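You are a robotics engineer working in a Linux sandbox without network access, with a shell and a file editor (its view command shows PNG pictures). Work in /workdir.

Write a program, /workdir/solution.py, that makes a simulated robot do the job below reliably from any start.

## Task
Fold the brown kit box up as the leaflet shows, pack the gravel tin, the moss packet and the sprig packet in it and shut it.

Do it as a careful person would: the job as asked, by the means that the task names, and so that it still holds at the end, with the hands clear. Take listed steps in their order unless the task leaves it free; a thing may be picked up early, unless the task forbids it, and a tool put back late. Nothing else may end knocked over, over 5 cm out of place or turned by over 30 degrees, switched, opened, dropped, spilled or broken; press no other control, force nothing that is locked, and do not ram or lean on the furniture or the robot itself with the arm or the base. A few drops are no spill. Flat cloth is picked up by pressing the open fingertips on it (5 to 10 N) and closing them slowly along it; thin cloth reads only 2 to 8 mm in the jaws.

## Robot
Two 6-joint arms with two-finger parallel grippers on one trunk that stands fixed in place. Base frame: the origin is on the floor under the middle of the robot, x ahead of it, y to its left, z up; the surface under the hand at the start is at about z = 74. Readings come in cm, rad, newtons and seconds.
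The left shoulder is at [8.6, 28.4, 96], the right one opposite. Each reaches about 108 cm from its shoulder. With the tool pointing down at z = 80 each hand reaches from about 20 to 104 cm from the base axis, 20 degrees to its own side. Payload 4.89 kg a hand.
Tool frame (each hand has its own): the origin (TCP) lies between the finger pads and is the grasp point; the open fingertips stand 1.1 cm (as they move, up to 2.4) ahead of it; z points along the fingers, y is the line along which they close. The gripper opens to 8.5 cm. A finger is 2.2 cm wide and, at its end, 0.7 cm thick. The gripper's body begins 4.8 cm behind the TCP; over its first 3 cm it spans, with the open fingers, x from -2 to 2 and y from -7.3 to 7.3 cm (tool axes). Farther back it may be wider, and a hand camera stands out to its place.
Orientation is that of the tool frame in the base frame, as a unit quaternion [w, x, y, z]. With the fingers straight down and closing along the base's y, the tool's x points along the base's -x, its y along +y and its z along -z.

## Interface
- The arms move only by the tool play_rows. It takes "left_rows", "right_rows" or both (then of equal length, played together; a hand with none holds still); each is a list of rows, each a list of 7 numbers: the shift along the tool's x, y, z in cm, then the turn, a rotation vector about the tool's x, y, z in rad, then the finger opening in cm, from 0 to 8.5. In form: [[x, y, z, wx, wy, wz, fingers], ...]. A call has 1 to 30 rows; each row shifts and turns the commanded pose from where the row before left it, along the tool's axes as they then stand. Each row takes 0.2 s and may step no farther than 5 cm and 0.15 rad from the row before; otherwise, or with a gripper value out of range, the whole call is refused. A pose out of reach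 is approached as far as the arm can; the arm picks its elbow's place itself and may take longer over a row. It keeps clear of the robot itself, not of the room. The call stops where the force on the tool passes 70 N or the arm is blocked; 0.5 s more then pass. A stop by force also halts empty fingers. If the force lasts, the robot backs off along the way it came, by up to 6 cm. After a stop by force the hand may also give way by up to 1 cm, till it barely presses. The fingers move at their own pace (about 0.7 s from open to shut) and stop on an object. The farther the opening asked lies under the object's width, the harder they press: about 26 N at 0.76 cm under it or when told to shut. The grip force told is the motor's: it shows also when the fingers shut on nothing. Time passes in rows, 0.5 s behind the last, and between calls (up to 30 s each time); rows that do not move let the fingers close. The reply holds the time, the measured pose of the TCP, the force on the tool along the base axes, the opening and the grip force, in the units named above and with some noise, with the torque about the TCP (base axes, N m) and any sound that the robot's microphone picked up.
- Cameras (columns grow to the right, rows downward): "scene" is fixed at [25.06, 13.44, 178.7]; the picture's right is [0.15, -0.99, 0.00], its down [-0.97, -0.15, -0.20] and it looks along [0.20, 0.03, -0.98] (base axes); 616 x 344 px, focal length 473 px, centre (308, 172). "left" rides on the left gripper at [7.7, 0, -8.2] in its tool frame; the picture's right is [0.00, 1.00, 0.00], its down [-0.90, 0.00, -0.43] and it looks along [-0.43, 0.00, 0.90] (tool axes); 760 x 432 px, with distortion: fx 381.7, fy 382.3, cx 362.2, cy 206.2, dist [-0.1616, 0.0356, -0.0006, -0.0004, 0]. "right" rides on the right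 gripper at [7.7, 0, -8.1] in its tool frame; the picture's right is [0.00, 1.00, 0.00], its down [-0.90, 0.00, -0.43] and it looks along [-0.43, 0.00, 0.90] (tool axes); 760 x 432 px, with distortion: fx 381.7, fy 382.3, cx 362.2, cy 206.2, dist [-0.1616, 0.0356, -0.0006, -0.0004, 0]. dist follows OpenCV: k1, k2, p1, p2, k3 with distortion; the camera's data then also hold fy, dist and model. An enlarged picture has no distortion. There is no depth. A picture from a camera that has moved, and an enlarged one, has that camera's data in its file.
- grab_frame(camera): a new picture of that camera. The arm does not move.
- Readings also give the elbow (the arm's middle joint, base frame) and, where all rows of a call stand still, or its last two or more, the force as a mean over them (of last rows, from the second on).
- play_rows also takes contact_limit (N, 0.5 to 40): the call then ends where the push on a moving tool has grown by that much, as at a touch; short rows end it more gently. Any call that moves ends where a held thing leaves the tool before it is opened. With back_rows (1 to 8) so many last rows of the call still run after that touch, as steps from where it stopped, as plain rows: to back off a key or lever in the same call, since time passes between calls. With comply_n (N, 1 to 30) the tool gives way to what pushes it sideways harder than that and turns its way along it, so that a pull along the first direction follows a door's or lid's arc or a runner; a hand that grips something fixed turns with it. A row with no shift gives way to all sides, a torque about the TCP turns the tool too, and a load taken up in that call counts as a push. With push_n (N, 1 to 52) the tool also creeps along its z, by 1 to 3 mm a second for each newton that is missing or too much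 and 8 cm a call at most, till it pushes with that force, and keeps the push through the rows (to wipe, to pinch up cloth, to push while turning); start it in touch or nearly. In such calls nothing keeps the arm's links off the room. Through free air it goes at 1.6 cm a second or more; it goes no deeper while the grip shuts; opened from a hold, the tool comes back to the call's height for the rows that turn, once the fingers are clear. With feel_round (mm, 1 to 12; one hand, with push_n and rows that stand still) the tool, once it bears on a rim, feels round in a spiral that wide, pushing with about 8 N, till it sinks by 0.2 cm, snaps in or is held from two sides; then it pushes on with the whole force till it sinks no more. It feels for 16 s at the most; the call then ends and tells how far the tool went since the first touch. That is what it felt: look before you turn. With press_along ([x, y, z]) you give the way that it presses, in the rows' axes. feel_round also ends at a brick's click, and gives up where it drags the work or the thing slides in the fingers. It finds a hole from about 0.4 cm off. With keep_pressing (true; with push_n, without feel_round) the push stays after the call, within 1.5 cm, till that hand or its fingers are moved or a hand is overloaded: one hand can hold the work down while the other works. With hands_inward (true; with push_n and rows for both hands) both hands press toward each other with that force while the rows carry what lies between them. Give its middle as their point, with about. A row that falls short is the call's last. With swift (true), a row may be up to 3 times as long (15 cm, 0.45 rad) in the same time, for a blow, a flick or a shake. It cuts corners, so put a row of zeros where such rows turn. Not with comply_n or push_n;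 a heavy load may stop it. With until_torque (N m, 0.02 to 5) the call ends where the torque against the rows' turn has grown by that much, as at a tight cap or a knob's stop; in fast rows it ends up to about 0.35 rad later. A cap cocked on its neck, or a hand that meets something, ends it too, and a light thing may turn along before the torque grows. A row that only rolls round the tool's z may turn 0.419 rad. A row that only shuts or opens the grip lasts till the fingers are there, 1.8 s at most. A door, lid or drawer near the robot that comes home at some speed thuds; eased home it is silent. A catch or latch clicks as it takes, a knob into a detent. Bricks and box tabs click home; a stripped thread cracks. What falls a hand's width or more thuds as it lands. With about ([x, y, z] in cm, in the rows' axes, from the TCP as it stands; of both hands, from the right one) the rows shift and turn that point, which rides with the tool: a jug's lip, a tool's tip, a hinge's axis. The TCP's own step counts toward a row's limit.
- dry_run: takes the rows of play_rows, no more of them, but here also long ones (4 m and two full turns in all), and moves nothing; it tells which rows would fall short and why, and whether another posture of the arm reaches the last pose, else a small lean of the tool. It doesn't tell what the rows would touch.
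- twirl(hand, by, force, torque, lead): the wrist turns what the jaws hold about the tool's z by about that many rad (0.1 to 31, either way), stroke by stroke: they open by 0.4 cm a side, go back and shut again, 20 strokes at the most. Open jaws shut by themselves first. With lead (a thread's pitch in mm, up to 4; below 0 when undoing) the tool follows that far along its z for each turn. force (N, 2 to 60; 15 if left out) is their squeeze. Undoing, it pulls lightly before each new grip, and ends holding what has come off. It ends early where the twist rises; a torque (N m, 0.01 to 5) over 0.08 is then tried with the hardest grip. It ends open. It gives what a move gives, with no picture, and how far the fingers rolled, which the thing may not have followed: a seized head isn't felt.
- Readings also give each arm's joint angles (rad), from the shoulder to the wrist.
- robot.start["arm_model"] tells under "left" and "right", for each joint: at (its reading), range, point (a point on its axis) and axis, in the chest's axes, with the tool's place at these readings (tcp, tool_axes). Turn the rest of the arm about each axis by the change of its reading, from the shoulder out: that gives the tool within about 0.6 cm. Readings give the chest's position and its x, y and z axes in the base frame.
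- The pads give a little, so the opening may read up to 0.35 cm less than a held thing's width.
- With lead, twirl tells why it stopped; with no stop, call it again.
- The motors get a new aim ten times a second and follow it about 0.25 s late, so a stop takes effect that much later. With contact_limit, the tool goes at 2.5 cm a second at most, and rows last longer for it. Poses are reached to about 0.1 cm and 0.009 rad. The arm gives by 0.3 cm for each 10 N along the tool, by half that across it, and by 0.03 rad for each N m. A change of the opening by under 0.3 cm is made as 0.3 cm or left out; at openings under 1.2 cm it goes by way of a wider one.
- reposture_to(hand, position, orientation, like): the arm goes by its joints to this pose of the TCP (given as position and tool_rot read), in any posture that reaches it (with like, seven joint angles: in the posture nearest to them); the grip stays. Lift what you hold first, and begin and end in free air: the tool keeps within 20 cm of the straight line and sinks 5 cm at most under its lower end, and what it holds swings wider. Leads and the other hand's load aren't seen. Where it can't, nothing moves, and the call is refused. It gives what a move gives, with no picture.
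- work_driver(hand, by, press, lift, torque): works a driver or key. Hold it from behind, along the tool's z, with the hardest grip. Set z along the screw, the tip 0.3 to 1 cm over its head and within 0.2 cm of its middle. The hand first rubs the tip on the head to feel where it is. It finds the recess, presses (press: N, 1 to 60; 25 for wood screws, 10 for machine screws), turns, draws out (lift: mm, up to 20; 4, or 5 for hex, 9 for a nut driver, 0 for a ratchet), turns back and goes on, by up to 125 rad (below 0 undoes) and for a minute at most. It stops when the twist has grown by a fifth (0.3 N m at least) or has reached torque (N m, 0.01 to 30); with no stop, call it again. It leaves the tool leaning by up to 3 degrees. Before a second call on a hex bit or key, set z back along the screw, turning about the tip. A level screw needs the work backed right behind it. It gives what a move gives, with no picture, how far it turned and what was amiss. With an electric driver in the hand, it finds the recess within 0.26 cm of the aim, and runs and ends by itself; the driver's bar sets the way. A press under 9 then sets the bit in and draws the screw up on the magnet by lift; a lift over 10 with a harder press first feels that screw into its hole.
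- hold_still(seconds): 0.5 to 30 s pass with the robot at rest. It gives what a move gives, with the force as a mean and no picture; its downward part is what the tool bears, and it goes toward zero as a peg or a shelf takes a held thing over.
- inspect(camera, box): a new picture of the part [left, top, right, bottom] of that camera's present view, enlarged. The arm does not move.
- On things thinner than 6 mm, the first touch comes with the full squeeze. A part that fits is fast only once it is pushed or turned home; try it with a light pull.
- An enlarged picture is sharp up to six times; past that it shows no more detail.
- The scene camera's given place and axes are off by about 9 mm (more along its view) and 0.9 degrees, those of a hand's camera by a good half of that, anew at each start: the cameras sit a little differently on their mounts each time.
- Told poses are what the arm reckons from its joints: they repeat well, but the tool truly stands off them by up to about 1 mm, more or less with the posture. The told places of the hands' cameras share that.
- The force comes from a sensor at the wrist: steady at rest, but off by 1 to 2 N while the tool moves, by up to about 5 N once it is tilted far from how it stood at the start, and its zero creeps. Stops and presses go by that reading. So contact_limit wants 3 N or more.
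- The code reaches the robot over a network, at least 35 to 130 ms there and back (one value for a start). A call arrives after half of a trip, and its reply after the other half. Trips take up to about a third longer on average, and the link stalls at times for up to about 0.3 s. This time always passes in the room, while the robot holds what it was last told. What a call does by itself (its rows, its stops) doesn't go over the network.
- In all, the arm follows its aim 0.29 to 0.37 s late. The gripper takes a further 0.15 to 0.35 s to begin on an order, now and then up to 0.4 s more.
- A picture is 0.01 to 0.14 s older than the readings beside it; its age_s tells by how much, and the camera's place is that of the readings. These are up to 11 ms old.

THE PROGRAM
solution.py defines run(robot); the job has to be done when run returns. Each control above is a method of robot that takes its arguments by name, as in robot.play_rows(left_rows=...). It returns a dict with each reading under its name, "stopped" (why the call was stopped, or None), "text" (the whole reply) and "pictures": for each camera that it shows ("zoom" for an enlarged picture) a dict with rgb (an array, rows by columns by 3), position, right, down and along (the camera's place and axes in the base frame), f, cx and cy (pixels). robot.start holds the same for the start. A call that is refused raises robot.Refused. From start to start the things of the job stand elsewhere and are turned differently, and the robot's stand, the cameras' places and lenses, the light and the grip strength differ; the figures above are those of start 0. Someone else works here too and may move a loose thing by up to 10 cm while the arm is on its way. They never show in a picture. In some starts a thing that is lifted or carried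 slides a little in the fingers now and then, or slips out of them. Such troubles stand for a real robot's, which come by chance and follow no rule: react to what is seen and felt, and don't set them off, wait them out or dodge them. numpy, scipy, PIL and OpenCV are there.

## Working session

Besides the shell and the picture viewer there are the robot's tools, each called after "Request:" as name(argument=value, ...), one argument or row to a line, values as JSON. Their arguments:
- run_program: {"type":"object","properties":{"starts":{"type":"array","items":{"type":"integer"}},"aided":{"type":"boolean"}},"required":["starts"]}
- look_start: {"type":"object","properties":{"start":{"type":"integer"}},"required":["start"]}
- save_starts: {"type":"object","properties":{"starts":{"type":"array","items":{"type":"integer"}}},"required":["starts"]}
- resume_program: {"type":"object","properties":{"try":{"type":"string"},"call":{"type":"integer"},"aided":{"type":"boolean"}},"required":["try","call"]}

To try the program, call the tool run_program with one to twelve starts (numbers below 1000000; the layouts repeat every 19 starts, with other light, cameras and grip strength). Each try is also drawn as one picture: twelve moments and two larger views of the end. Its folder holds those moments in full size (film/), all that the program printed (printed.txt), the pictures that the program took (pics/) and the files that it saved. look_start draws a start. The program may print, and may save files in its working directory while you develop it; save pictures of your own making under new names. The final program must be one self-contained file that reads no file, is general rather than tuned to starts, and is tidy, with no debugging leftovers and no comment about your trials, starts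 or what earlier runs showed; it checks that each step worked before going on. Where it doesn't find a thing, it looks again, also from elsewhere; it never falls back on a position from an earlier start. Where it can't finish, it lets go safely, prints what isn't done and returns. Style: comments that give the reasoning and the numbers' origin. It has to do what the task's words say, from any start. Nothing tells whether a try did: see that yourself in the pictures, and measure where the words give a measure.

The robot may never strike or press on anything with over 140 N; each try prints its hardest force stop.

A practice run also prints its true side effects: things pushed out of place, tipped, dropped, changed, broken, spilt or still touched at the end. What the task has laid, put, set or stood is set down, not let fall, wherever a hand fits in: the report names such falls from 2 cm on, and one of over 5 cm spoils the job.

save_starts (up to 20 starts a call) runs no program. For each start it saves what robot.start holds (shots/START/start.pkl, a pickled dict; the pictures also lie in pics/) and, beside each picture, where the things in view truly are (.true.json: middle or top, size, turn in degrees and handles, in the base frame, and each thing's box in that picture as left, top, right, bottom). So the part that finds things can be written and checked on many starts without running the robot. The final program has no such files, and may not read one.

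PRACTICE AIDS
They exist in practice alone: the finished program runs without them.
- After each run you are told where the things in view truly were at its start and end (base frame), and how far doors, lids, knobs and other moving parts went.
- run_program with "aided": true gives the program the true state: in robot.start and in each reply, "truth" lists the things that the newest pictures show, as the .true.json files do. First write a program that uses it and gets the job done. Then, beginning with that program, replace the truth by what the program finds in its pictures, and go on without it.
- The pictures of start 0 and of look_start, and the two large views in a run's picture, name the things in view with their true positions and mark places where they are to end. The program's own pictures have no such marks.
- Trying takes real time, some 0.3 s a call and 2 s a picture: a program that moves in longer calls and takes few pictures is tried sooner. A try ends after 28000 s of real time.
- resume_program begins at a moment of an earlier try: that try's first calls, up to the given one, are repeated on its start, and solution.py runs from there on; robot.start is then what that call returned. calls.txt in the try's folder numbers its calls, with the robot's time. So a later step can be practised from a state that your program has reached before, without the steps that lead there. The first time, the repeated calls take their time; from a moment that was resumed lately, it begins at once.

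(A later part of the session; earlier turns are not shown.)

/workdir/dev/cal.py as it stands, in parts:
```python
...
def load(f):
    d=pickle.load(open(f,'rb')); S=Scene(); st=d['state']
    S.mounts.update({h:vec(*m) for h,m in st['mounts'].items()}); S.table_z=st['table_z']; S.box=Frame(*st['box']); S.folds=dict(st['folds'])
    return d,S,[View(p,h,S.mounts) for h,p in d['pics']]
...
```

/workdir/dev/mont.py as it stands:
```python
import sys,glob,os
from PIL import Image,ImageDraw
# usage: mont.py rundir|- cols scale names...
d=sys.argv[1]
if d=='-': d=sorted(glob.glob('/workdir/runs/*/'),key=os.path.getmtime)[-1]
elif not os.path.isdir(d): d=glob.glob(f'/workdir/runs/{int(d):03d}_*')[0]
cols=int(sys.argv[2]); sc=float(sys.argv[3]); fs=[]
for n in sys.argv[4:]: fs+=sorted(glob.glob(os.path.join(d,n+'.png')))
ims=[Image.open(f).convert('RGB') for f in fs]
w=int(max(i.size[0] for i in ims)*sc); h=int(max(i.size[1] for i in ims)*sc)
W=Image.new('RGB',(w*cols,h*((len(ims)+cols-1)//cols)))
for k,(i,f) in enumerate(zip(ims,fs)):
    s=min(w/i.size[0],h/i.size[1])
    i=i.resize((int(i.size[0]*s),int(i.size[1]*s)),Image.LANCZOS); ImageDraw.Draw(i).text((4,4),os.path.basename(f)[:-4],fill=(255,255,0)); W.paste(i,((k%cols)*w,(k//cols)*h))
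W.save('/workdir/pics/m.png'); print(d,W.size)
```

```bash
cd /workdir && cat > solution.py <<'E'
def run(robot):
    r=robot.hold_still(seconds=0.5)
    r=robot.grab_frame(camera='right')
    t=r.get('truth')
    if isinstance(t,dict): t=t['things']
    for x in t:
        if 'packet' in x['name'] or 'tin' in x['name']: print(x)
E
ls shots | tr '\n' ' '; python3 - <<'E'
import glob,json
for f in sorted(glob.glob('/workdir/shots/*/pics/*scene*.true.json')+glob.glob('/workdir/shots/*/*scene*.true.json')):
    t=json.load(open(f)); t=t['things'] if isinstance(t,dict) else t
    print(f.split('/')[3],[(x['name'][:4],x.get('size')) for x in t if 'packet' in x['name'] or 'tin' in x['name']])
E
```

```text
0 1 10 1000 1001 1002 1003 1004 1005 1006 1007 1008 1009 1010 1011 1012 1013 1014 1015 1016 1017 1018 1019 1020 1021 1022 1023 1024 1025 1026 1027 1028 1029 1030 1031 1032 1033 1034 1035 1036 1037 1038 1039 1040 1041 1042 1043 1044 1045 1046 1047 1048 1049 1050 1051 1052 1053 1054 1055 1056 1057 1058 1059 1060 1061 1062 1063 1064 1065 1066 1067 1068 1069 1070 1071 1072 1073 1074 1075 1076 1077 1078 1079 1080 1081 1082 1083 1084 1085 1086 1087 1088 1089 1090 1091 1092 1093 1094 1095 1096 1097 1098 1099 11 1100 1101 1102 1103 1104 1105 1106 1107 1108 1109 1110 1111 1112 1113 1114 1115 1116 1117 1118 1119 1120 1121 1122 1123 1124 1125 1126 1127 1128 1129 1130 1131 1132 1133 1134 1135 1136 1137 1138 1139 1140 1141 1142 1143 1144 1145 1146 1147 1148 1149 1150 1151 1152 1153 1154 1155 1156 1157 1158 12 13 14 15 16 17 18 2 3 35 4 5 6 7 8 9 0 [('grav', [5.3, 5.3, 2.0]), ('moss', [7.5, 4.5, 2.0]), ('spri', [8.5, 4.0, 2.0])]
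1 [('grav', [5.3, 5.3, 2.0]), ('moss', [7.5, 4.5, 2.0]), ('spri', [8.5, 4.0, 2.0])]
10 [('grav', [5.3, 5.3, 2.0]), ('moss', [7.5, 4.5, 2.0]), ('spri', [8.5, 4.0, 2.0])]
1000 [('grav', [5.3, 5.3, 2.0]), ('moss', [7.5, 4.5, 2.0]), ('spri', [8.5, 4.0, 2.0])]
1001 [('grav', [5.3, 5.3, 2.0]), ('moss', [7.5, 4.5, 2.0]), ('spri', [8.5, 4.0, 2.0])]
1002 [('grav', [5.3, 5.3, 2.0]), ('moss', [7.5, 4.5, 2.0]), ('spri', [8.5, 4.0, 2.0])]
1003 [('grav', [5.3, 5.3, 2.0]), ('moss', [7.5, 4.5, 2.0]), ('spri', [8.5, 4.0, 2.0])]
1004 [('grav', [5.3, 5.3, 2.0]), ('moss', [7.5, 4.5, 2.0]), ('spri', [8.5, 4.0, 2.0])]
1005 [('grav', [5.3, 5.3, 2.0]), ('moss', [7.5, 4.5, 2.0]), ('spri', [8.5, 4.0, 2.0])]
1006 [('grav', [5.3, 5.3, 2.0]), ('moss', [7.5, 4.5, 2.0]), ('spri', [8.5, 4.0, 2.0])]
1007 [('grav', [5.3, 5.3, 2.0]), ('moss', [7.5, 4.5, 2.0]), ('spri', [8.5, 4.0, 2.0])]
1008 [('grav', [5.3, 5.3, 2.0]), ('moss', [7.5, 4.5, 2.0]), ('spri', [8.5, 4.0, 2.0])]
1009 [('grav', [5.3, 5.3, 2.0]), ('moss', [7.5, 4.5, 2.0]), ('spri', [8.5, 4.0, 2.0])]
1010 [('grav', [5.3, 5.3, 2.0]), ('moss', [7.5, 4.5, 2.0]), ('spri', [8.5, 4.0, 2.0])]
1011 [('grav', [5.3, 5.3, 2.0]), ('moss', [7.5, 4.5, 2.0]), ('spri', [8.5, 4.0, 2.0])]
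1012 [('grav', [5.3, 5.3, 2.0]), ('moss', [7.5, 4.5, 2.0]), ('spri', [8.5, 4.0, 2.0])]
1013 [('grav', [5.3, 5.3, 2.0]), ('moss', [7.5, 4.5, 2.0]), ('spri', [8.5, 4.0, 2.0])]
1014 [('grav', [5.3, 5.3, 2.0]), ('moss', [7.5, 4.5, 2.0]), ('spri', [8.5, 4.0, 2.0])]
1015 [('grav', [5.3, 5.3, 2.0]), ('moss', [7.5, 4.5, 2.0]), ('spri', [8.5, 4.0, 2.0])]
1016 [('grav', [5.3, 5.3, 2.0]), ('moss', [7.5, 4.5, 2.0]), ('spri', [8.5, 4.0, 2.0])]
1017 [('grav', [5.3, 5.3, 2.0]), ('moss', [7.5, 4.5, 2.0]), ('spri', [8.5, 4.0, 2.0])]
1018 [('grav', [5.3, 5.3, 2.0]), ('moss', [7.5, 4.5, 2.0]), ('spri', [8.5, 4.0, 2.0])]
1019 [('grav', [5.3, 5.3, 2.0]), ('moss', [7.5, 4.5, 2.0]), ('spri', [8.5, 4.0, 2.0])]
1020 [('grav', [5.3, 5.3, 2.0]), ('moss', [7.5, 4.5, 2.0]), ('spri', [8.5, 4.0, 2.0])]
1021 [('grav', [5.3, 5.3, 2.0]), ('moss', [7.5, 4.5, 2.0]), ('spri', [8.5, 4.0, 2.0])]
1022 [('grav', [5.3, 5.3, 2.0]), ('moss', [7.5, 4.5, 2.0]), ('spri', [8.5, 4.0, 2.0])]
1023 [('grav', [5.3, 5.3, 2.0]), ('moss', [7.5, 4.5, 2.0]), ('spri', [8.5, 4.0, 2.0])]
1024 [('grav', [5.3, 5.3, 2.0]), ('moss', [7.5, 4.5, 2.0]), ('spri', [8.5, 4.0, 2.0])]
1025 [('grav', [5.3, 5.3, 2.0]), ('moss', [7.5, 4.5, 2.0]), ('spri', [8.5, 4.0, 2.0])]
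1026 [('grav', [5.3, 5.3, 2.0]), ('moss', [7.5, 4.5, 2.0]), ('spri', [8.5, 4.0, 2.0])]
1027 [('grav', [5.3, 5.3, 2.0]), ('moss', [7.5, 4.5, 2.0]), ('spri', [8.5, 4.0, 2.0])]
1028 [('grav', [5.3, 5.3, 2.0]), ('moss', [7.5, 4.5, 2.0]), ('spri', [8.5, 4.0, 2.0])]
1029 [('grav', [5.3, 5.3, 2.0]), ('moss', [7.5, 4.5, 2.0]), ('spri', [8.5, 4.0, 2.0])]
1030 [('grav', [5.3, 5.3, 2.0]), ('moss', [7.5, 4.5, 2.0]), ('spri', [8.5, 4.0, 2.0])]
1031 [('grav', [5.3, 5.3, 2.0]), ('moss', [7.5, 4.5, 2.0]), ('spri', [8.5, 4.0, 2.0])]
1032 [('grav', [5.3, 5.3, 2.0]), ('moss', [7.5, 4.5, 2.0]), ('spri', [8.5, 4.0, 2.0])]
1033 [('grav', [5.3, 5.3, 2.0]), ('moss', [7.5, 4.5, 2.0]), ('spri', [8.5, 4.0, 2.0])]
1034 [('grav', [5.3, 5.3, 2.0]), ('moss', [7.5, 4.5, 2.0]), ('spri', [8.5, 4.0, 2.0])]
1035 [('grav', [5.3, 5.3, 2.0]), ('moss', [7.5, 4.5, 2.0]), ('spri', [8.5, 4.0, 2.0])]
1036 [('grav', [5.3, 5.3, 2.0]), ('moss', [7.5, 4.5, 2.0]), ('spri', [8.5, 4.0, 2.0])]
1037 [('grav', [5.3, 5.3, 2.0]), ('moss', [7.5, 4.5, 2.0]), ('spri', [8.5, 4.0, 2.0])]
1038 [('grav', [5.3, 5.3, 2.0]), ('moss', [7.5, 4.5, 2.0]), ('spri', [8.5, 4.0, 2.0])]
1039 [('grav', [5.3, 5.3, 2.0]), ('moss', [7.5, 4.5, 2.0]), ('spri', [8.5, 4.0, 2.0])]
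1040 [('grav', [5.3, 5.3, 2.0]), ('moss', [7.5, 4.5, 2.0]), ('spri', [8.5, 4.0, 2.0])]
1041 [('grav', [5.3, 5.3, 2.0]), ('moss', [7.5, 4.5, 2.0]), ('spri', [8.5, 4.0, 2.0])]
1042 [('grav', [5.3, 5.3, 2.0]), ('moss', [7.5, 4.5, 2.0]), ('spri', [8.5, 4.0, 2.0])]
1043 [('grav', [5.3, 5.3, 2.0]), ('moss', [7.5, 4.5, 2.0]), ('spri', [8.5, 4.0, 2.0])]
1044 [('grav', [5.3, 5.3, 2.0]), ('moss', [7.5, 4.5, 2.0]), ('spri', [8.5, 4.0, 2.0])]
1045 [('grav', [5.3, 5.3, 2.0]), ('moss', [7.5, 4.5, 2.0]), ('spri', [8.5, 4.0, 2.0])]
1046 [('grav', [5.3, 5.3, 2.0]), ('moss', [7.5, 4.5, 2.0]), ('spri', [8.5, 4.0, 2.0])]
1047 [('grav', [5.3, 5.3, 2.0]), ('moss', [7.5, 4.5, 2.0]), ('spri', [8.5, 4.0, 2.0])]
1048 [('grav', [5.3, 5.3, 2.0]), ('moss', [7.5, 4.5, 2.0]), ('spri', [8.5, 4.0, 2.0])]
1049 [('grav', [5.3, 5.3, 2.0]), ('moss', [7.5, 4.5, 2.0]), ('spri', [8.5, 4.0, 2.0])]
1050 [('grav', [5.3, 5.3, 2.0]), ('moss', [7.5, 4.5, 2.0]), ('spri', [8.5, 4.0, 2.0])]
1051 [('grav', [5.3, 5.3, 2.0]), ('moss', [7.5, 4.5, 2.0]), ('spri', [8.5, 4.0, 2.0])]
1052 [('grav', [5.3, 5.3, 2.0]), ('moss', [7.5, 4.5, 2.0]), ('spri', [8.5, 4.0, 2.0])]
1053 [('grav', [5.3, 5.3, 2.0]), ('moss', [7.5, 4.5, 2.0]), ('spri', [8.5, 4.0, 2.0])]
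1054 [('grav', [5.3, 5.3, 2.0]), ('moss', [7.5, 4.5, 2.0]), ('spri', [8.5, 4.0, 2.0])]
1055 [('grav', [5.3, 5.3, 2.0]), ('moss', [7.5, 4.5, 2.0]), ('spri', [8.5, 4.0, 2.0])]
1056 [('grav', [5.3, 5.3, 2.0]), ('moss', [7.5, 4.5, 2.0]), ('spri', [8.5, 4.0, 2.0])]
1057 [('grav', [5.3, 5.3, 2.0]), ('moss', [7.5, 4.5, 2.0]), ('spri', [8.5, 4.0, 2.0])]
1058 [('grav', [5.3, 5.3, 2.0]), ('moss', [7.5, 4.5, 2.0]), ('spri', [8.5, 4.0, 2.0])]
1059 [('grav', [5.3, 5.3, 2.0]), ('moss', [7.5, 4.5, 2.0]), ('spri', [8.5, 4.0, 2.0])]
1060 [('grav', [5.3, 5.3, 2.0]), ('moss', [7.5, 4.5, 2.0]), ('spri', [8.5, 4.0, 2.0])]
1061 [('grav', [5.3, 5.3, 2.0]), ('moss', [7.5, 4.5, 2.0]), ('spri', [8.5, 4.0, 2.0])]
1062 [('grav', [5.3, 5.3, 2.0]), ('moss', [7.5, 4.5, 2.0]), ('spri', [8.5, 4.0, 2.0])]
1063 [('grav', [5.3, 5.3, 2.0]), ('moss', [7.5, 4.5, 2.0]), ('spri', [8.5, 4.0, 2.0])]
1064 [('grav', [5.3, 5.3, 2.0]), ('moss', [7.5, 4.5, 2.0]), ('spri', [8.5, 4.0, 2.0])]
1065 [('grav', [5.3, 5.3, 2.0]), ('moss', [7.5, 4.5, 2.0]), ('spri', [8.5, 4.0, 2.0])]
1066 [('grav', [5.3, 5.3, 2.0]), ('moss', [7.5, 4.5, 2.0]), ('spri', [8.5, 4.0, 2.0])]
1067 [('grav', [5.3, 5.3, 2.0]), ('moss', [7.5, 4.5, 2.0]), ('spri', [8.5, 4.0, 2.0])]
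1068 [('grav', [5.3, 5.3, 2.0]), ('moss', [7.5, 4.5, 2.0]), ('spri', [8.5, 4.0, 2.0])]
1069 [('grav', [5.3, 5.3, 2.0]), ('moss', [7.5, 4.5, 2.0]), ('spri', [8.5, 4.0, 2.0])]
1070 [('grav', [5.3, 5.3, 2.0]), ('moss', [7.5, 4.5, 2.0]), ('spri', [8.5, 4.0, 2.0])]
1071 [('grav', [5.3, 5.3, 2.0]), ('moss', [7.5, 4.5, 2.0]), ('spri', [8.5, 4.0, 2.0])]
1072 [('grav', [5.3, 5.3, 2.0]), ('moss', [7.5, 4.5, 2.0]), ('spri', [8.5, 4.0, 2.0])]
1073 [('grav', [5.3, 5.3, 2.0]), ('moss', [7.5, 4.5, 2.0]), ('spri', [8.5, 4.0, 2.0])]
1074 [('grav', [5.3, 5.3, 2.0]), ('moss', [7.5, 4.5, 2.0]), ('spri', [8.5, 4.0, 2.0])]
1075 [('grav', [5.3, 5.3, 2.0]), ('moss', [7.5, 4.5, 2.0]), ('spri', [8.5, 4.0, 2.0])]
1076 [('grav', [5.3, 5.3, 2.0]), ('moss', [7.5, 4.5, 2.0]), ('spri', [8.5, 4.0, 2.0])]
1077 [('grav', [5.3, 5.3, 2.0]), ('moss', [7.5, 4.5, 2.0]), ('spri', [8.5, 4.0, 2.0])]
1078 [('grav', [5.3, 5.3, 2.0]), ('moss', [7.5, 4.5, 2.0]), ('spri', [8.5, 4.0, 2.0])]
1079 [('grav', [5.3, 5.3, 2.0]), ('moss', [7.5, 4.5, 2.0]), ('spri', [8.5, 4.0, 2.0])]
1080 [('grav', [5.3, 5.3, 2.0]), ('moss', [7.5, 4.5, 2.0]), ('spri', [8.5, 4.0, 2.0])]
1081 [('grav', [5.3, 5.3, 2.0]), ('moss', [7.5, 4.5, 2.0]), ('spri', [8.5, 4.0, 2.0])]
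1082 [('grav', [5.3, 5.3, 2.0]), ('moss', [7.5, 4.5, 2.0]), ('spri', [8.5, 4.0, 2.0])]
1083 [('grav', [5.3, 5.3, 2.0]), ('moss', [7.5, 4.5, 2.0]), ('spri', [8.5, 4.0, 2.0])]
1084 [('grav', [5.3, 5.3, 2.0]), ('moss', [7.5, 4.5, 2.0]), ('spri', [8.5, 4.0, 2.0])]
1085 [('grav', [5.3, 5.3, 2.0]), ('moss', [7.5, 4.5, 2.0]), ('spri', [8.5, 4.0, 2.0])]
1086 [('grav', [5.3, 5.3, 2.0]), ('moss', [7.5, 4.5, 2.0]), ('spri', [8.5, 4.0, 2.0])]
1087 [('grav', [5.3, 5.3, 2.0]), ('moss', [7.5, 4.5, 2.0]), ('spri', [8.5, 4.0, 2.0])]
1088 [('grav', [5.3, 5.3, 2.0]), ('moss', [7.5, 4.5, 2.0]), ('spri', [8.5, 4.0, 2.0])]
1089 [('grav', [5.3, 5.3, 2.0]), ('moss', [7.5, 4.5, 2.0]), ('spri', [8.5, 4.0, 2.0])]
1090 [('grav', [5.3, 5.3, 2.0]), ('moss', [7.5, 4.5, 2.0]), ('spri', [8.5, 4.0, 2.0])]
1091 [('grav', [5.3, 5.3, 2.0]), ('moss', [7.5, 4.5, 2.0]), ('spri', [8.5, 4.0, 2.0])]
1092 [('grav', [5.3, 5.3, 2.0]), ('moss', [7.5, 4.5, 2.0]), ('spri', [8.5, 4.0, 2.0])]
1093 [('grav', [5.3, 5.3, 2.0]), ('moss', [7.5, 4.5, 2.0]), ('spri', [8.5, 4.0, 2.0])]
1094 [('grav', [5.3, 5.3, 2.0]), ('moss', [7.5, 4.5, 2.0]), ('spri', [8.5, 4.0, 2.0])]
1095 [('grav', [5.3, 5.3, 2.0]), ('moss', [7.5, 4.5, 2.0]), ('spri', [8.5, 4.0, 2.0])]
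1096 [('grav', [5.3, 5.3, 2.0]), ('moss', [7.5, 4.5, 2.0]), ('spri', [8.5, 4.0, 2.0])]
1097 [('grav', [5.3, 5.3, 2.0]), ('moss', [7.5, 4.5, 2.0]), ('spri', [8.5, 4.0, 2.0])]
1098 [('grav', [5.3, 5.3, 2.0]), ('moss', [7.5, 4.5, 2.0]), ('spri', [8.5, 4.0, 2.0])]
1099 [('grav', [5.3, 5.3, 2.0]), ('moss', [7.5, 4.5, 2.0]), ('spri', [8.5, 4.0, 2.0])]
11 [('grav', [5.3, 5.3, 2.0]), ('moss', [7.5, 4.5, 2.0]), ('spri', [8.5, 4.0, 2.0])]
1100 [('grav', [5.3, 5.3, 2.0]), ('moss', [7.5, 4.5, 2.0]), ('spri', [8.5, 4.0, 2.0])]
1101 [('grav', [5.3, 5.3, 2.0]), ('moss', [7.5, 4.5, 2.0]), ('spri', [8.5, 4.0, 2.0])]
1102 [('grav', [5.3, 5.3, 2.0]), ('moss', [7.5, 4.5, 2.0]), ('spri', [8.5, 4.0, 2.0])]
1103 [('grav', [5.3, 5.3, 2.0]), ('moss', [7.5, 4.5, 2.0]), ('spri', [8.5, 4.0, 2.0])]
1104 [('grav', [5.3, 5.3, 2.0]), ('moss', [7.5, 4.5, 2.0]), ('spri', [8.5, 4.0, 2.0])]
1105 [('grav', [5.3, 5.3, 2.0]), ('moss', [7.5, 4.5, 2.0]), ('spri', [8.5, 4.0, 2.0])]
1106 [('grav', [5.3, 5.3, 2.0]), ('moss', [7.5, 4.5, 2.0]), ('spri', [8.5, 4.0, 2.0])]
1107 [('grav', [5.3, 5.3, 2.0]), ('moss', [7.5, 4.5, 2.0]), ('spri', [8.5, 4.0, 2.0])]
1108 [('grav', [5.3, 5.3, 2.0]), ('moss', [7.5, 4.5, 2.0]), ('spri', [8.5, 4.0, 2.0])]
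1109 [('grav', [5.3, 5.3, 2.0]), ('moss', [7.5, 4.5, 2.0]), ('spri', [8.5, 4.0, 2.0])]
1110 [('grav', [5.3, 5.3, 2.0]), ('moss', [7.5, 4.5, 2.0]), ('spri', [8.5, 4.0, 2.0])]
1111 [('grav', [5.3, 5.3, 2.0]), ('moss', [7.5, 4.5, 2.0]), ('spri', [8.5, 4.0, 2.0])]
1112 [('grav', [5.3, 5.3, 2.0]), ('moss', [7.5, 4.5, 2.0]), ('spri', [8.5, 4.0, 2.0])]
1113 [('grav', [5.3, 5.3, 2.0]), ('moss', [7.5, 4.5, 2.0]), ('spri', [8.5, 4.0, 2.0])]
1114 [('grav', [5.3, 5.3, 2.0]), ('moss', [7.5, 4.5, 2.0]), ('spri', [8.5, 4.0, 2.0])]
1115 [('grav', [5.3, 5.3, 2.0]), ('moss', [7.5, 4.5, 2.0]), ('spri', [8.5, 4.0, 2.0])]
1116 [('grav', [5.3, 5.3, 2.0]), ('moss', [7.5, 4.5, 2.0]), ('spri', [8.5, 4.0, 2.0])]
1117 [('grav', [5.3, 5.3, 2.0]), ('moss', [7.5, 4.5, 2.0]), ('spri', [8.5, 4.0, 2.0])]
1118 [('grav', [5.3, 5.3, 2.0]), ('moss', [7.5, 4.5, 2.0]), ('spri', [8.5, 4.0, 2.0])]
1119 [('grav', [5.3, 5.3, 2.0]), ('moss', [7.5, 4.5, 2.0]), ('spri', [8.5, 4.0, 2.0])]
1120 [('grav', [5.3, 5.3, 2.0]), ('moss', [7.5, 4.5, 2.0]), ('spri', [8.5, 4.0, 2.0])]
1121 [('grav', [5.3, 5.3, 2.0]), ('moss', [7.5, 4.5, 2.0]), ('spri', [8.5, 4.0, 2.0])]
1122 [('grav', [5.3, 5.3, 2.0]), ('moss', [7.5, 4.5, 2.0]), ('spri', [8.5, 4.0, 2.0])]
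1123 [('grav', [5.3, 5.3, 2.0]), ('moss', [7.5, 4.5, 2.0]), ('spri', [8.5, 4.0, 2.0])]
1124 [('grav', [5.3, 5.3, 2.0]), ('moss', [7.5, 4.5, 2.0]), ('spri', [8.5, 4.0, 2.0])]
1125 [('grav', [5.3, 5.3, 2.0]), ('moss', [7.5, 4.5, 2.0]), ('spri', [8.5, 4.0, 2.0])]
1126 [('grav', [5.3, 5.3, 2.0]), ('moss', [7.5, 4.5, 2.0]), ('spri', [8.5, 4.0, 2.0])]
1127 [('grav', [5.3, 5.3, 2.0]), ('moss', [7.5, 4.5, 2.0]), ('spri', [8.5, 4.0, 2.0])]
1128 [('grav', [5.3, 5.3, 2.0]), ('moss', [7.5, 4.5, 2.0]), ('spri', [8.5, 4.0, 2.0])]
1129 [('grav', [5.3, 5.3, 2.0]), ('moss', [7.5, 4.5, 2.0]), ('spri', [8.5, 4.0, 2.0])]
1130 [('grav', [5.3, 5.3, 2.0]), ('moss', [7.5, 4.5, 2.0]), ('spri', [8.5, 4.0, 2.0])]
1131 [('grav', [5.3, 5.3, 2.0]), ('moss', [7.5, 4.5, 2.0]), ('spri', [8.5, 4.0, 2.0])]
1132 [('grav', [5.3, 5.3, 2.0]), ('moss', [7.5, 4.5, 2.0]), ('spri', [8.5, 4.0, 2.0])]
1133 [('grav', [5.3, 5.3, 2.0]), ('moss', [7.5, 4.5, 2.0]), ('spri', [8.5, 4.0, 2.0])]
1134 [('grav', [5.3, 5.3, 2.0]), ('moss', [7.5, 4.5, 2.0]), ('spri', [8.5, 4.0, 2.0])]
1135 [('grav', [5.3, 5.3, 2.0]), ('moss', [7.5, 4.5, 2.0]), ('spri', [8.5, 4.0, 2.0])]
1136 [('grav', [5.3, 5.3, 2.0]), ('moss', [7.5, 4.5, 2.0]), ('spri', [8.5, 4.0, 2.0])]
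1137 [('grav', [5.3, 5.3, 2.0]), ('moss', [7.5, 4.5, 2.0]), ('spri', [8.5, 4.0, 2.0])]
1138 [('grav', [5.3, 5.3, 2.0]), ('moss', [7.5, 4.5, 2.0]), ('spri', [8.5, 4.0, 2.0])]
1139 [('grav', [5.3, 5.3, 2.0]), ('moss', [7.5, 4.5, 2.0]), ('spri', [8.5, 4.0, 2.0])]
1140 [('grav', [5.3, 5.3, 2.0]), ('moss', [7.5, 4.5, 2.0]), ('spri', [8.5, 4.0, 2.0])]
1141 [('grav', [5.3, 5.3, 2.0]), ('moss', [7.5, 4.5, 2.0]), ('spri', [8.5, 4.0, 2.0])]
1142 [('grav', [5.3, 5.3, 2.0]), ('moss', [7.5, 4.5, 2.0]), ('spri', [8.5, 4.0, 2.0])]
1143 [('grav', [5.3, 5.3, 2.0]), ('moss', [7.5, 4.5, 2.0]), ('spri', [8.5, 4.0, 2.0])]
1144 [('grav', [5.3, 5.3, 2.0]), ('moss', [7.5, 4.5, 2.0]), ('spri', [8.5, 4.0, 2.0])]
1145 [('grav', [5.3, 5.3, 2.0]), ('moss', [7.5, 4.5, 2.0]), ('spri', [8.5, 4.0, 2.0])]
1146 [('grav', [5.3, 5.3, 2.0]), ('moss', [7.5, 4.5, 2.0]), ('spri', [8.5, 4.0, 2.0])]
1147 [('grav', [5.3, 5.3, 2.0]), ('moss', [7.5, 4.5, 2.0]), ('spri', [8.5, 4.0, 2.0])]
1148 [('grav', [5.3, 5.3, 2.0]), ('moss', [7.5, 4.5, 2.0]), ('spri', [8.5, 4.0, 2.0])]
1149 [('grav', [5.3, 5.3, 2.0]), ('moss', [7.5, 4.5, 2.0])]
1150 [('grav', [5.3, 5.3, 2.0]), ('moss', [7.5, 4.5, 2.0]), ('spri', [8.5, 4.0, 2.0])]
1151 [('grav', [5.3, 5.3, 2.0]), ('moss', [7.5, 4.5, 2.0]), ('spri', [8.5, 4.0, 2.0])]
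1152 [('grav', [5.3, 5.3, 2.0]), ('moss', [7.5, 4.5, 2.0]), ('spri', [8.5, 4.0, 2.0])]
1153 [('grav', [5.3, 5.3, 2.0]), ('moss', [7.5, 4.5, 2.0]), ('spri', [8.5, 4.0, 2.0])]
1154 [('grav', [5.3, 5.3, 2.0]), ('moss', [7.5, 4.5, 2.0]), ('spri', [8.5, 4.0, 2.0])]
1155 [('grav', [5.3, 5.3, 2.0]), ('moss', [7.5, 4.5, 2.0]), ('spri', [8.5, 4.0, 2.0])]
1156 [('grav', [5.3, 5.3, 2.0]), ('moss', [7.5, 4.5, 2.0]), ('spri', [8.5, 4.0, 2.0])]
1157 [('grav', [5.3, 5.3, 2.0]), ('moss', [7.5, 4.5, 2.0]), ('spri', [8.5, 4.0, 2.0])]
1158 [('grav', [5.3, 5.3, 2.0]), ('moss', [7.5, 4.5, 2.0]), ('spri', [8.5, 4.0, 2.0])]
12 [('grav', [5.3, 5.3, 2.0]), ('moss', [7.5, 4.5, 2.0]), ('spri', [8.5, 4.0, 2.0])]
13 [('grav', [5.3, 5.3, 2.0]), ('moss', [7.5, 4.5, 2.0]), ('spri', [8.5, 4.0, 2.0])]
14 [('grav', [5.3, 5.3, 2.0]), ('moss', [7.5, 4.5, 2.0]), ('spri', [8.5, 4.0, 2.0])]
15 [('grav', [5.3, 5.3, 2.0]), ('moss', [7.5, 4.5, 2.0]), ('spri', [8.5, 4.0, 2.0])]
16 [('grav', [5.3, 5.3, 2.0]), ('moss', [7.5, 4.5, 2.0]), ('spri', [8.5, 4.0, 2.0])]
17 [('grav', [5.3, 5.3, 2.0]), ('moss', [7.5, 4.5, 2.0]), ('spri', [8.5, 4.0, 2.0])]
18 [('grav', [5.3, 5.3, 2.0]), ('moss', [7.5, 4.5, 2.0]), ('spri', [8.5, 4.0, 2.0])]
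2 [('grav', [5.3, 5.3, 2.0]), ('moss', [7.5, 4.5, 2.0]), ('spri', [8.5, 4.0, 2.0])]
3 [('grav', [5.3, 5.3, 2.0]), ('moss', [7.5, 4.5, 2.0]), ('spri', [8.5, 4.0, 2.0])]
35 [('grav', [5.3, 5.3, 2.0]), ('moss', [7.5, 4.5, 2.0]), ('spri', [8.5, 4.0, 2.0])]
4 [('grav', [5.3, 5.3, 2.0]), ('moss', [7.5, 4.5, 2.0]), ('spri', [8.5, 4.0, 2.0])]
5 [('grav', [5.3, 5.3, 2.0]), ('moss', [7.5, 4.5, 2.0]), ('spri', [8.5, 4.0, 2.0])]
6 [('grav', [5.3, 5.3, 2.0]), ('moss', [7.5, 4.5, 2.0]), ('spri', [8.5, 4.0, 2.0])]
7 [('grav', [5.3, 5.3, 2.0]), ('moss', [7.5, 4.5, 2.0]), ('spri', [8.5, 4.0, 2.0])]
8 [('grav', [5.3, 5.3, 2.0]), ('moss', [7.5, 4.5, 2.0]), ('spri', [8.5, 4.0, 2.0])]
9 [('grav', [5.3, 5.3, 2.0]), ('moss', [7.5, 4.5, 2.0]), ('spri', [8.5, 4.0, 2.0])]
```

Request:
resume_program(
  try="110_start68",
  call=257,
  aided=true,
)

```text
start 68: the program ran to its end; ended at 508 s after 2 calls; force stops 0; side effects: refill moss broken; picture: runs/112_start68/film.png
truly, at the start (base frame, cm): brown kit box middle [47.4, 20.0, 74.1], turned -11.0 degrees; gravel tin middle [67.0, -3.3, 75.0], turned 84.0 degrees; brown kit box inside top [47.4, 20.2, 74.3], turned -11.0 degrees; moss packet middle [37.8, -6.3, 75.0], turned 84.0 degrees; sprig packet middle [51.6, -15.7, 75.0], turned 34.0 degrees; brown kit box back wall middle [49.8, 32.1, 74.1], turned to -0.0 degrees (shut 90.0, open 0.0); brown kit box lid middle [52.1, 43.7, 74.1], turned to 0.0 degrees (shut 90.0, open 0.0); brown kit box left back ear middle [38.2, 34.3, 74.1], turned to 0.0 degrees (shut 90.0, open 0.0); brown kit box right back ear middle [61.3, 29.7, 74.1], turned to 0.0 degrees (shut 90.0, open 0.0); brown kit box left lid wing middle [41.6, 46.1, 74.1], turned to 0.0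 degrees (shut 90.0, open 0.0); brown kit box right lid wing middle [62.7, 41.9, 74.1], turned to 0.0 degrees (shut 90.0, open 0.0); brown kit box left side middle [35.8, 22.3, 74.1], turned to 0.0 degrees (shut 90.0, open 0.0); leaflet middle [77.6, 37.0, 87.3], turned -85.0 degrees; brown kit box right side middle [59.0, 17.7, 74.1], turned to 0.0 degrees (shut 90.0, open 0.0); brown kit box lid flap middle [54.3, 54.8, 74.1], turned to 0.0 degrees (shut 90.0, open 0.0); brown kit box front wall middle [45.0, 7.9, 74.1], turned to -0.0 degrees (shut 90.0, open 0.0)
truly, at the end (base frame, cm): brown kit box middle [46.3, 23.1, 74.1], turned 2.0 degrees; gravel tin middle [50.3, 26.2, 75.3], turned 84.0 degrees; brown kit box inside top [46.3, 23.3, 74.3], turned 2.0 degrees; moss packet middle [33.4, 1.1, 75.0], turned 76.0 degrees; sprig packet middle [51.6, -15.7, 75.0], turned 34.0 degrees; brown kit box left front ear middle [40.3, 13.6, 76.8], turned to 89.6 degrees (shut 90.0, open 0.0); brown kit box lid flap middle [45.3, 54.7, 87.8], turned to 0.1 degrees (shut 90.0, open 0.0); brown kit box wall top middle [46.6, 13.8, 79.4], turned to 93.9 degrees (shut 90.0, open 0.0); brown kit box inner wall middle [46.6, 14.2, 76.8], turned to 85.3 degrees (shut 90.0, open 0.0); brown kit box left side middle [37.1, 22.9, 76.8], turned to 89.7 degrees (shut 90.0, open 0.0); brown kit box lid middle [45.6, 45.0, 81.8], turned to -1.3 degrees (shut 90.0, open 0.0); brown kit box right front ear middle [52.8, 14.0, 76.8], turned to 89.6 degrees (shut 90.0, open 0.0); brown kit box right lid wing middle [56.4, 45.6, 82.1], turned to 0.7 degrees (shut 90.0, open 0.0); brown kit box left lid wing middle [34.8, 45.0, 82.0], turned to 0.2 degrees (shut 90.0, open 0.0); brown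 kit box right side middle [55.4, 23.4, 76.8], turned to 90.7 degrees (shut 90.0, open 0.0); brown kit box back wall middle [45.9, 35.0, 75.6], turned to 33.0 degrees (shut 90.0, open 0.0)
truly, parts that move: brown kit box back wall turns from 90 (shut) to 0 (open) degrees: -0 at the start, -0 to 33 on the way, 33 at the end; brown kit box lid turns from 90 (shut) to 0 (open) degrees: 0 at the start, -1.3 to 0 on the way, -1.3 at the end; brown kit box left back ear turns from 90 (shut) to 0 (open) degrees: 0 at the start, 0 to 0 on the way, 0 at the end; brown kit box right back ear turns from 90 (shut) to 0 (open) degrees: 0 at the start, 0 to 0 on the way, 0 at the end; brown kit box left lid wing turns from 90 (shut) to 0 (open) degrees: 0 at the start, 0 to 0.2 on the way, 0.2 at the end; brown kit box right lid wing turns from 90 (shut) to 0 (open) degrees: 0 at the start, 0 to 0.7 on the way, 0.7 at the end; brown kit box left side turns from 90 (shut) to 0 (open) degrees: 0 at the start, 0 to 89.7 on the way, 89.7 at the end; brown kit box right side turns from 90 (shut) to 0 (open) degrees: 0 at the start, 0 to 90.7 on the way, 90.7 at the end
{'name': 'gravel tin', 'centre': [50.3, 26.2, 75.3], 'size': [5.3, 5.3, 2.0], 'yaw': 84.0, 'tilt': 0, 'foot_top_z': [74.3, 76.3]}
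{'name': 'moss packet', 'centre': [33.4, 1.1, 75.0], 'size': [7.5, 4.5, 2.0], 'yaw': 76.0, 'tilt': 0, 'foot_top_z': [74.0, 76.0]}
{'name': 'sprig packet', 'centre': [51.6, -15.7, 75.0], 'size': [8.5, 4.0, 2.0], 'yaw': 34.0, 'tilt': 0, 'foot_top_z': [74.0, 76.0]}
```

```bash
cd /workdir && cat > solution.py <<'E'
def run(robot):
    r=robot.start; print(r['right_grip_width'],r['right_finger_force'],r['right_position'],r['right_wrist_force'],r['stopped'])
    r=robot.grab_frame(camera='right')
    t=r.get('truth')
    if isinstance(t,dict): t=t['things']
    for x in t:
        if 'moss' in x['name']: print(x)
E
python3 dev/mont.py runs/110_start68 3 0.7 'pics/23[15]_right' 'pics/248_right' 'pics/25[25]_right' 'pics/26[7]_right'
```

```text
runs/110_start68 (1596, 604)
```

Request:
resume_program(
  try="110_start68",
  call=239,
  aided=true,
)

```text
start 68: the program ran to its end; ended at 476 s after 1 calls; force stops 0; side effects: none; picture: runs/113_start68/film.png
truly, at the start (base frame, cm): brown kit box middle [47.4, 20.0, 74.1], turned -11.0 degrees; gravel tin middle [67.0, -3.3, 75.0], turned 84.0 degrees; brown kit box inside top [47.4, 20.2, 74.3], turned -11.0 degrees; moss packet middle [37.8, -6.3, 75.0], turned 84.0 degrees; sprig packet middle [51.6, -15.7, 75.0], turned 34.0 degrees; brown kit box back wall middle [49.8, 32.1, 74.1], turned to -0.0 degrees (shut 90.0, open 0.0); brown kit box lid middle [52.1, 43.7, 74.1], turned to 0.0 degrees (shut 90.0, open 0.0); brown kit box left back ear middle [38.2, 34.3, 74.1], turned to 0.0 degrees (shut 90.0, open 0.0); brown kit box right back ear middle [61.3, 29.7, 74.1], turned to 0.0 degrees (shut 90.0, open 0.0); brown kit box left lid wing middle [41.6, 46.1, 74.1], turned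 to 0.0 degrees (shut 90.0, open 0.0); brown kit box right lid wing middle [62.7, 41.9, 74.1], turned to 0.0 degrees (shut 90.0, open 0.0); brown kit box left side middle [35.8, 22.3, 74.1], turned to 0.0 degrees (shut 90.0, open 0.0); leaflet middle [77.6, 37.0, 87.3], turned -85.0 degrees; brown kit box right side middle [59.0, 17.7, 74.1], turned to 0.0 degrees (shut 90.0, open 0.0); brown kit box lid flap middle [54.3, 54.8, 74.1], turned to 0.0 degrees (shut 90.0, open 0.0); brown kit box front wall middle [45.0, 7.9, 74.1], turned to -0.0 degrees (shut 90.0, open 0.0)
truly, at the end (base frame, cm): brown kit box middle [46.3, 23.1, 74.1], turned 2.0 degrees; gravel tin middle [50.3, 26.2, 75.3], turned 84.0 degrees; brown kit box inside top [46.3, 23.3, 74.3], turned 2.0 degrees; moss packet middle [33.1, 1.1, 75.0], turned 76.0 degrees; sprig packet middle [51.6, -15.7, 75.0], turned 34.0 degrees; brown kit box left front ear middle [40.3, 13.6, 76.8], turned to 89.6 degrees (shut 90.0, open 0.0); brown kit box lid flap middle [45.3, 54.7, 87.8], turned to 0.1 degrees (shut 90.0, open 0.0); brown kit box front wall middle [46.6, 13.4, 76.8], turned to 89.5 degrees (shut 90.0, open 0.0); brown kit box wall top middle [46.6, 13.8, 79.4], turned to 93.9 degrees (shut 90.0, open 0.0); brown kit box inner wall middle [46.6, 14.2, 76.8], turned to 85.3 degrees (shut 90.0, open 0.0); brown kit box lid middle [45.6, 45.0, 81.8], turned to -1.3 degrees (shut 90.0, open 0.0); brown kit box left side middle [37.1, 22.9, 76.8], turned to 89.7 degrees (shut 90.0, open 0.0); brown kit box right front ear middle [52.8, 14.0, 76.8], turned to 89.6 degrees (shut 90.0, open 0.0); brown kit box right lid wing middle [56.4, 45.6, 82.1], turned to 0.7 degrees (shut 90.0, open 0.0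); brown kit box left lid wing middle [34.8, 45.0, 82.0], turned to 0.2 degrees (shut 90.0, open 0.0); brown kit box right side middle [55.4, 23.4, 76.8], turned to 90.7 degrees (shut 90.0, open 0.0)
truly, parts that move: brown kit box back wall turns from 90 (shut) to 0 (open) degrees: -0 at the start, -0 to 90.5 on the way, 33 at the end; brown kit box lid turns from 90 (shut) to 0 (open) degrees: 0 at the start, -1.3 to 1.4 on the way, -1.3 at the end; brown kit box left back ear turns from 90 (shut) to 0 (open) degrees: 0 at the start, -0.1 to 151.6 on the way, 88.1 at the end; brown kit box right back ear turns from 90 (shut) to 0 (open) degrees: 0 at the start, -0.1 to 150.8 on the way, 87.7 at the end; brown kit box left lid wing turns from 90 (shut) to 0 (open) degrees: 0 at the start, 0 to 0.2 on the way, 0.2 at the end; brown kit box right lid wing turns from 90 (shut) to 0 (open) degrees: 0 at the start, 0 to 0.7 on the way, 0.7 at the end; brown kit box left side turns from 90 (shut) to 0 (open) degrees: 0 at the start, 0 to 129.9 on the way, 89.7 at the end; brown kit box right side turns from 90 (shut) to 0 (open) degrees: 0 at the start, 0 to 131.5 on the way, 90.7 at the end
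7.03 0.1 [33.36, 1.01, 76.45] [0.7, -0.6, 1.6] None
{'name': 'moss packet', 'centre': [33.1, 1.1, 75.0], 'size': [7.5, 4.5, 2.0], 'yaw': 76.0, 'tilt': 0, 'foot_top_z': [74.0, 76.0]}
```

View /workdir/pics/m.png

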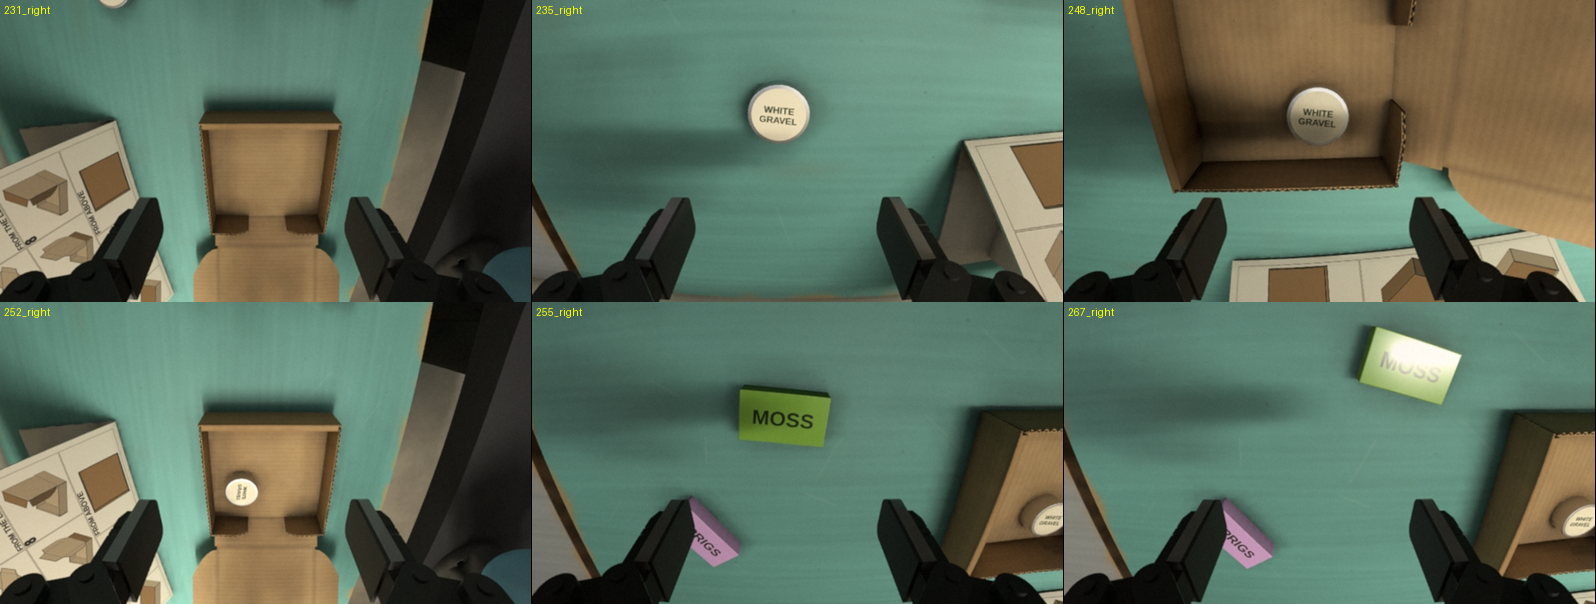

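```bash
cd /workdir && cat > solution.py <<'E'
def run(robot):
    def g(w):
        r=robot.play_rows(right_rows=[[0,0,0,0,0,0,w]]*2)
        a=(r['right_grip_width'],r['right_finger_force'])
        r=robot.hold_still(seconds=3)
        return a,(r['right_grip_width'],r['right_finger_force'])
    for w in (4.3,4.2,4.1,4.0,3.9,3.8,3.7,3.6,3.5):
        a=g(w); g(5.5); b=g(4.2); g(5.5)
        print(w,a,'then at 4.2:',b[1])
E
```

```text
(no output)
```

Request:
resume_program(
  try="110_start68",
  call=239,
)

```text
start 68: the program ran to its end; ended at 665 s after 72 calls; force stops 0; side effects: none; picture: runs/114_start68/film.png
truly, at the start (base frame, cm): brown kit box middle [47.4, 20.0, 74.1], turned -11.0 degrees; gravel tin middle [67.0, -3.3, 75.0], turned 84.0 degrees; brown kit box inside top [47.4, 20.2, 74.3], turned -11.0 degrees; moss packet middle [37.8, -6.3, 75.0], turned 84.0 degrees; sprig packet middle [51.6, -15.7, 75.0], turned 34.0 degrees; brown kit box back wall middle [49.8, 32.1, 74.1], turned to -0.0 degrees (shut 90.0, open 0.0); brown kit box lid middle [52.1, 43.7, 74.1], turned to 0.0 degrees (shut 90.0, open 0.0); brown kit box left back ear middle [38.2, 34.3, 74.1], turned to 0.0 degrees (shut 90.0, open 0.0); brown kit box right back ear middle [61.3, 29.7, 74.1], turned to 0.0 degrees (shut 90.0, open 0.0); brown kit box left lid wing middle [41.6, 46.1, 74.1], turned to 0.0 degrees (shut 90.0, open 0.0); brown kit box right lid wing middle [62.7, 41.9, 74.1], turned to 0.0 degrees (shut 90.0, open 0.0); brown kit box left side middle [35.8, 22.3, 74.1], turned to 0.0 degrees (shut 90.0, open 0.0); leaflet middle [77.6, 37.0, 87.3], turned -85.0 degrees; brown kit box right side middle [59.0, 17.7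, 74.1], turned to 0.0 degrees (shut 90.0, open 0.0); brown kit box lid flap middle [54.3, 54.8, 74.1], turned to 0.0 degrees (shut 90.0, open 0.0); brown kit box front wall middle [45.0, 7.9, 74.1], turned to -0.0 degrees (shut 90.0, open 0.0)
truly, at the end (base frame, cm): brown kit box middle [46.3, 23.1, 74.1], turned 2.0 degrees; gravel tin middle [50.3, 26.2, 75.3], turned 84.0 degrees; brown kit box inside top [46.3, 23.3, 74.3], turned 2.0 degrees; moss packet middle [33.4, 1.1, 75.0], turned 76.0 degrees; sprig packet middle [51.6, -15.7, 75.0], turned 34.0 degrees; brown kit box left front ear middle [40.3, 13.6, 76.8], turned to 89.6 degrees (shut 90.0, open 0.0); brown kit box lid flap middle [45.3, 54.7, 87.8], turned to 0.1 degrees (shut 90.0, open 0.0); brown kit box front wall middle [46.6, 13.4, 76.8], turned to 89.5 degrees (shut 90.0, open 0.0); brown kit box wall top middle [46.6, 13.8, 79.4], turned to 93.9 degrees (shut 90.0, open 0.0); brown kit box inner wall middle [46.6, 14.2, 76.8], turned to 85.3 degrees (shut 90.0, open 0.0); brown kit box lid middle [45.6, 45.0, 81.8], turned to -1.3 degrees (shut 90.0, open 0.0); brown kit box left side middle [37.1, 22.9, 76.8], turned to 89.7 degrees (shut 90.0, open 0.0); brown kit box right front ear middle [52.8, 14.0, 76.8], turned to 89.6 degrees (shut 90.0, open 0.0); brown kit box right lid wing middle [56.4, 45.6, 82.1], turned to 0.7 degrees (shut 90.0, open 0.0); brown kit box left lid wing middle [34.8, 45.0, 82.0], turned to 0.2 degrees (shut 90.0, open 0.0); brown kit box right side middle [55.4, 23.4, 76.8], turned to 90.7 degrees (shut 90.0, open 0.0)
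truly, parts that move: brown kit box back wall turns from 90 (shut) to 0 (open) degrees: -0 at the start, -0 to -0 on the way, -0 at the end; brown kit box lid turns from 90 (shut) to 0 (open) degrees: 0 at the start, -1.3 to 0 on the way, -1.3 at the end; brown kit box left back ear turns from 90 (shut) to 0 (open) degrees: 0 at the start, 0 to 0 on the way, 0 at the end; brown kit box right back ear turns from 90 (shut) to 0 (open) degrees: 0 at the start, 0 to 0 on the way, 0 at the end; brown kit box left lid wing turns from 90 (shut) to 0 (open) degrees: 0 at the start, 0 to 0.2 on the way, 0.2 at the end; brown kit box right lid wing turns from 90 (shut) to 0 (open) degrees: 0 at the start, 0 to 0.7 on the way, 0.7 at the end; brown kit box left side turns from 90 (shut) to 0 (open) degrees: 0 at the start, 0 to 89.7 on the way, 89.7 at the end; brown kit box right side turns from 90 (shut) to 0 (open) degrees: 0 at the start, 0 to 90.7 on the way, 90.7 at the end
4.3 ((4.48, 5.1), (4.48, 4.3)) then at 4.2: (4.48, 7.0)
4.2 ((4.48, 8.4), (4.48, 8.3)) then at 4.2: (4.48, 8.6)
4.1 ((4.44, 12.0), (4.44, 11.9)) then at 4.2: (4.44, 9.1)
4.0 ((4.44, 15.5), (4.44, 16.0)) then at 4.2: (4.48, 7.0)
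3.9 ((4.4, 21.4), (4.4, 20.9)) then at 4.2: (4.44, 7.6)
3.8 ((4.4, 26.2), (4.4, 26.0)) then at 4.2: (4.44, 8.5)
3.7 ((4.4, 27.3), (4.4, 27.1)) then at 4.2: (4.44, 8.8)
3.6 ((4.37, 27.0), (4.37, 26.7)) then at 4.2: (4.4, 5.7)
3.5 ((4.29, 34.0), (4.29, 34.0)) then at 4.2: (4.37, 6.6)
```

```bash
cd /workdir && cp dev/solution_110.py solution.py; python3 - <<'E'
import glob,os
from PIL import Image,ImageDraw
ims=[]
for st,lo,hi in ((61,262,385),(62,325,440)):
    for f in sorted(glob.glob(f'runs/110_start{st}/pics/*_right.png')):
        n=int(os.path.basename(f)[:3])
        if lo<=n<=hi and not glob.glob(f'runs/110_start{st}/pics/{n-1:03d}_left.png') and not glob.glob(f'runs/110_start{st}/pics/{n-2:03d}_left.png'): ims.append((f'{st} {n}',Image.open(f).convert('RGB')))
w,h=380,216; cols=5
W=Image.new('RGB',(w*cols,h*((len(ims)+cols-1)//cols)))
for k,(n,i) in enumerate(ims):
    i=i.resize((w,h),Image.LANCZOS); ImageDraw.Draw(i).text((4,4),n,fill=(255,255,0)); W.paste(i,((k%cols)*w,(k//cols)*h))
W.save('pics/m.png')
E
```

```text
(no output)
```

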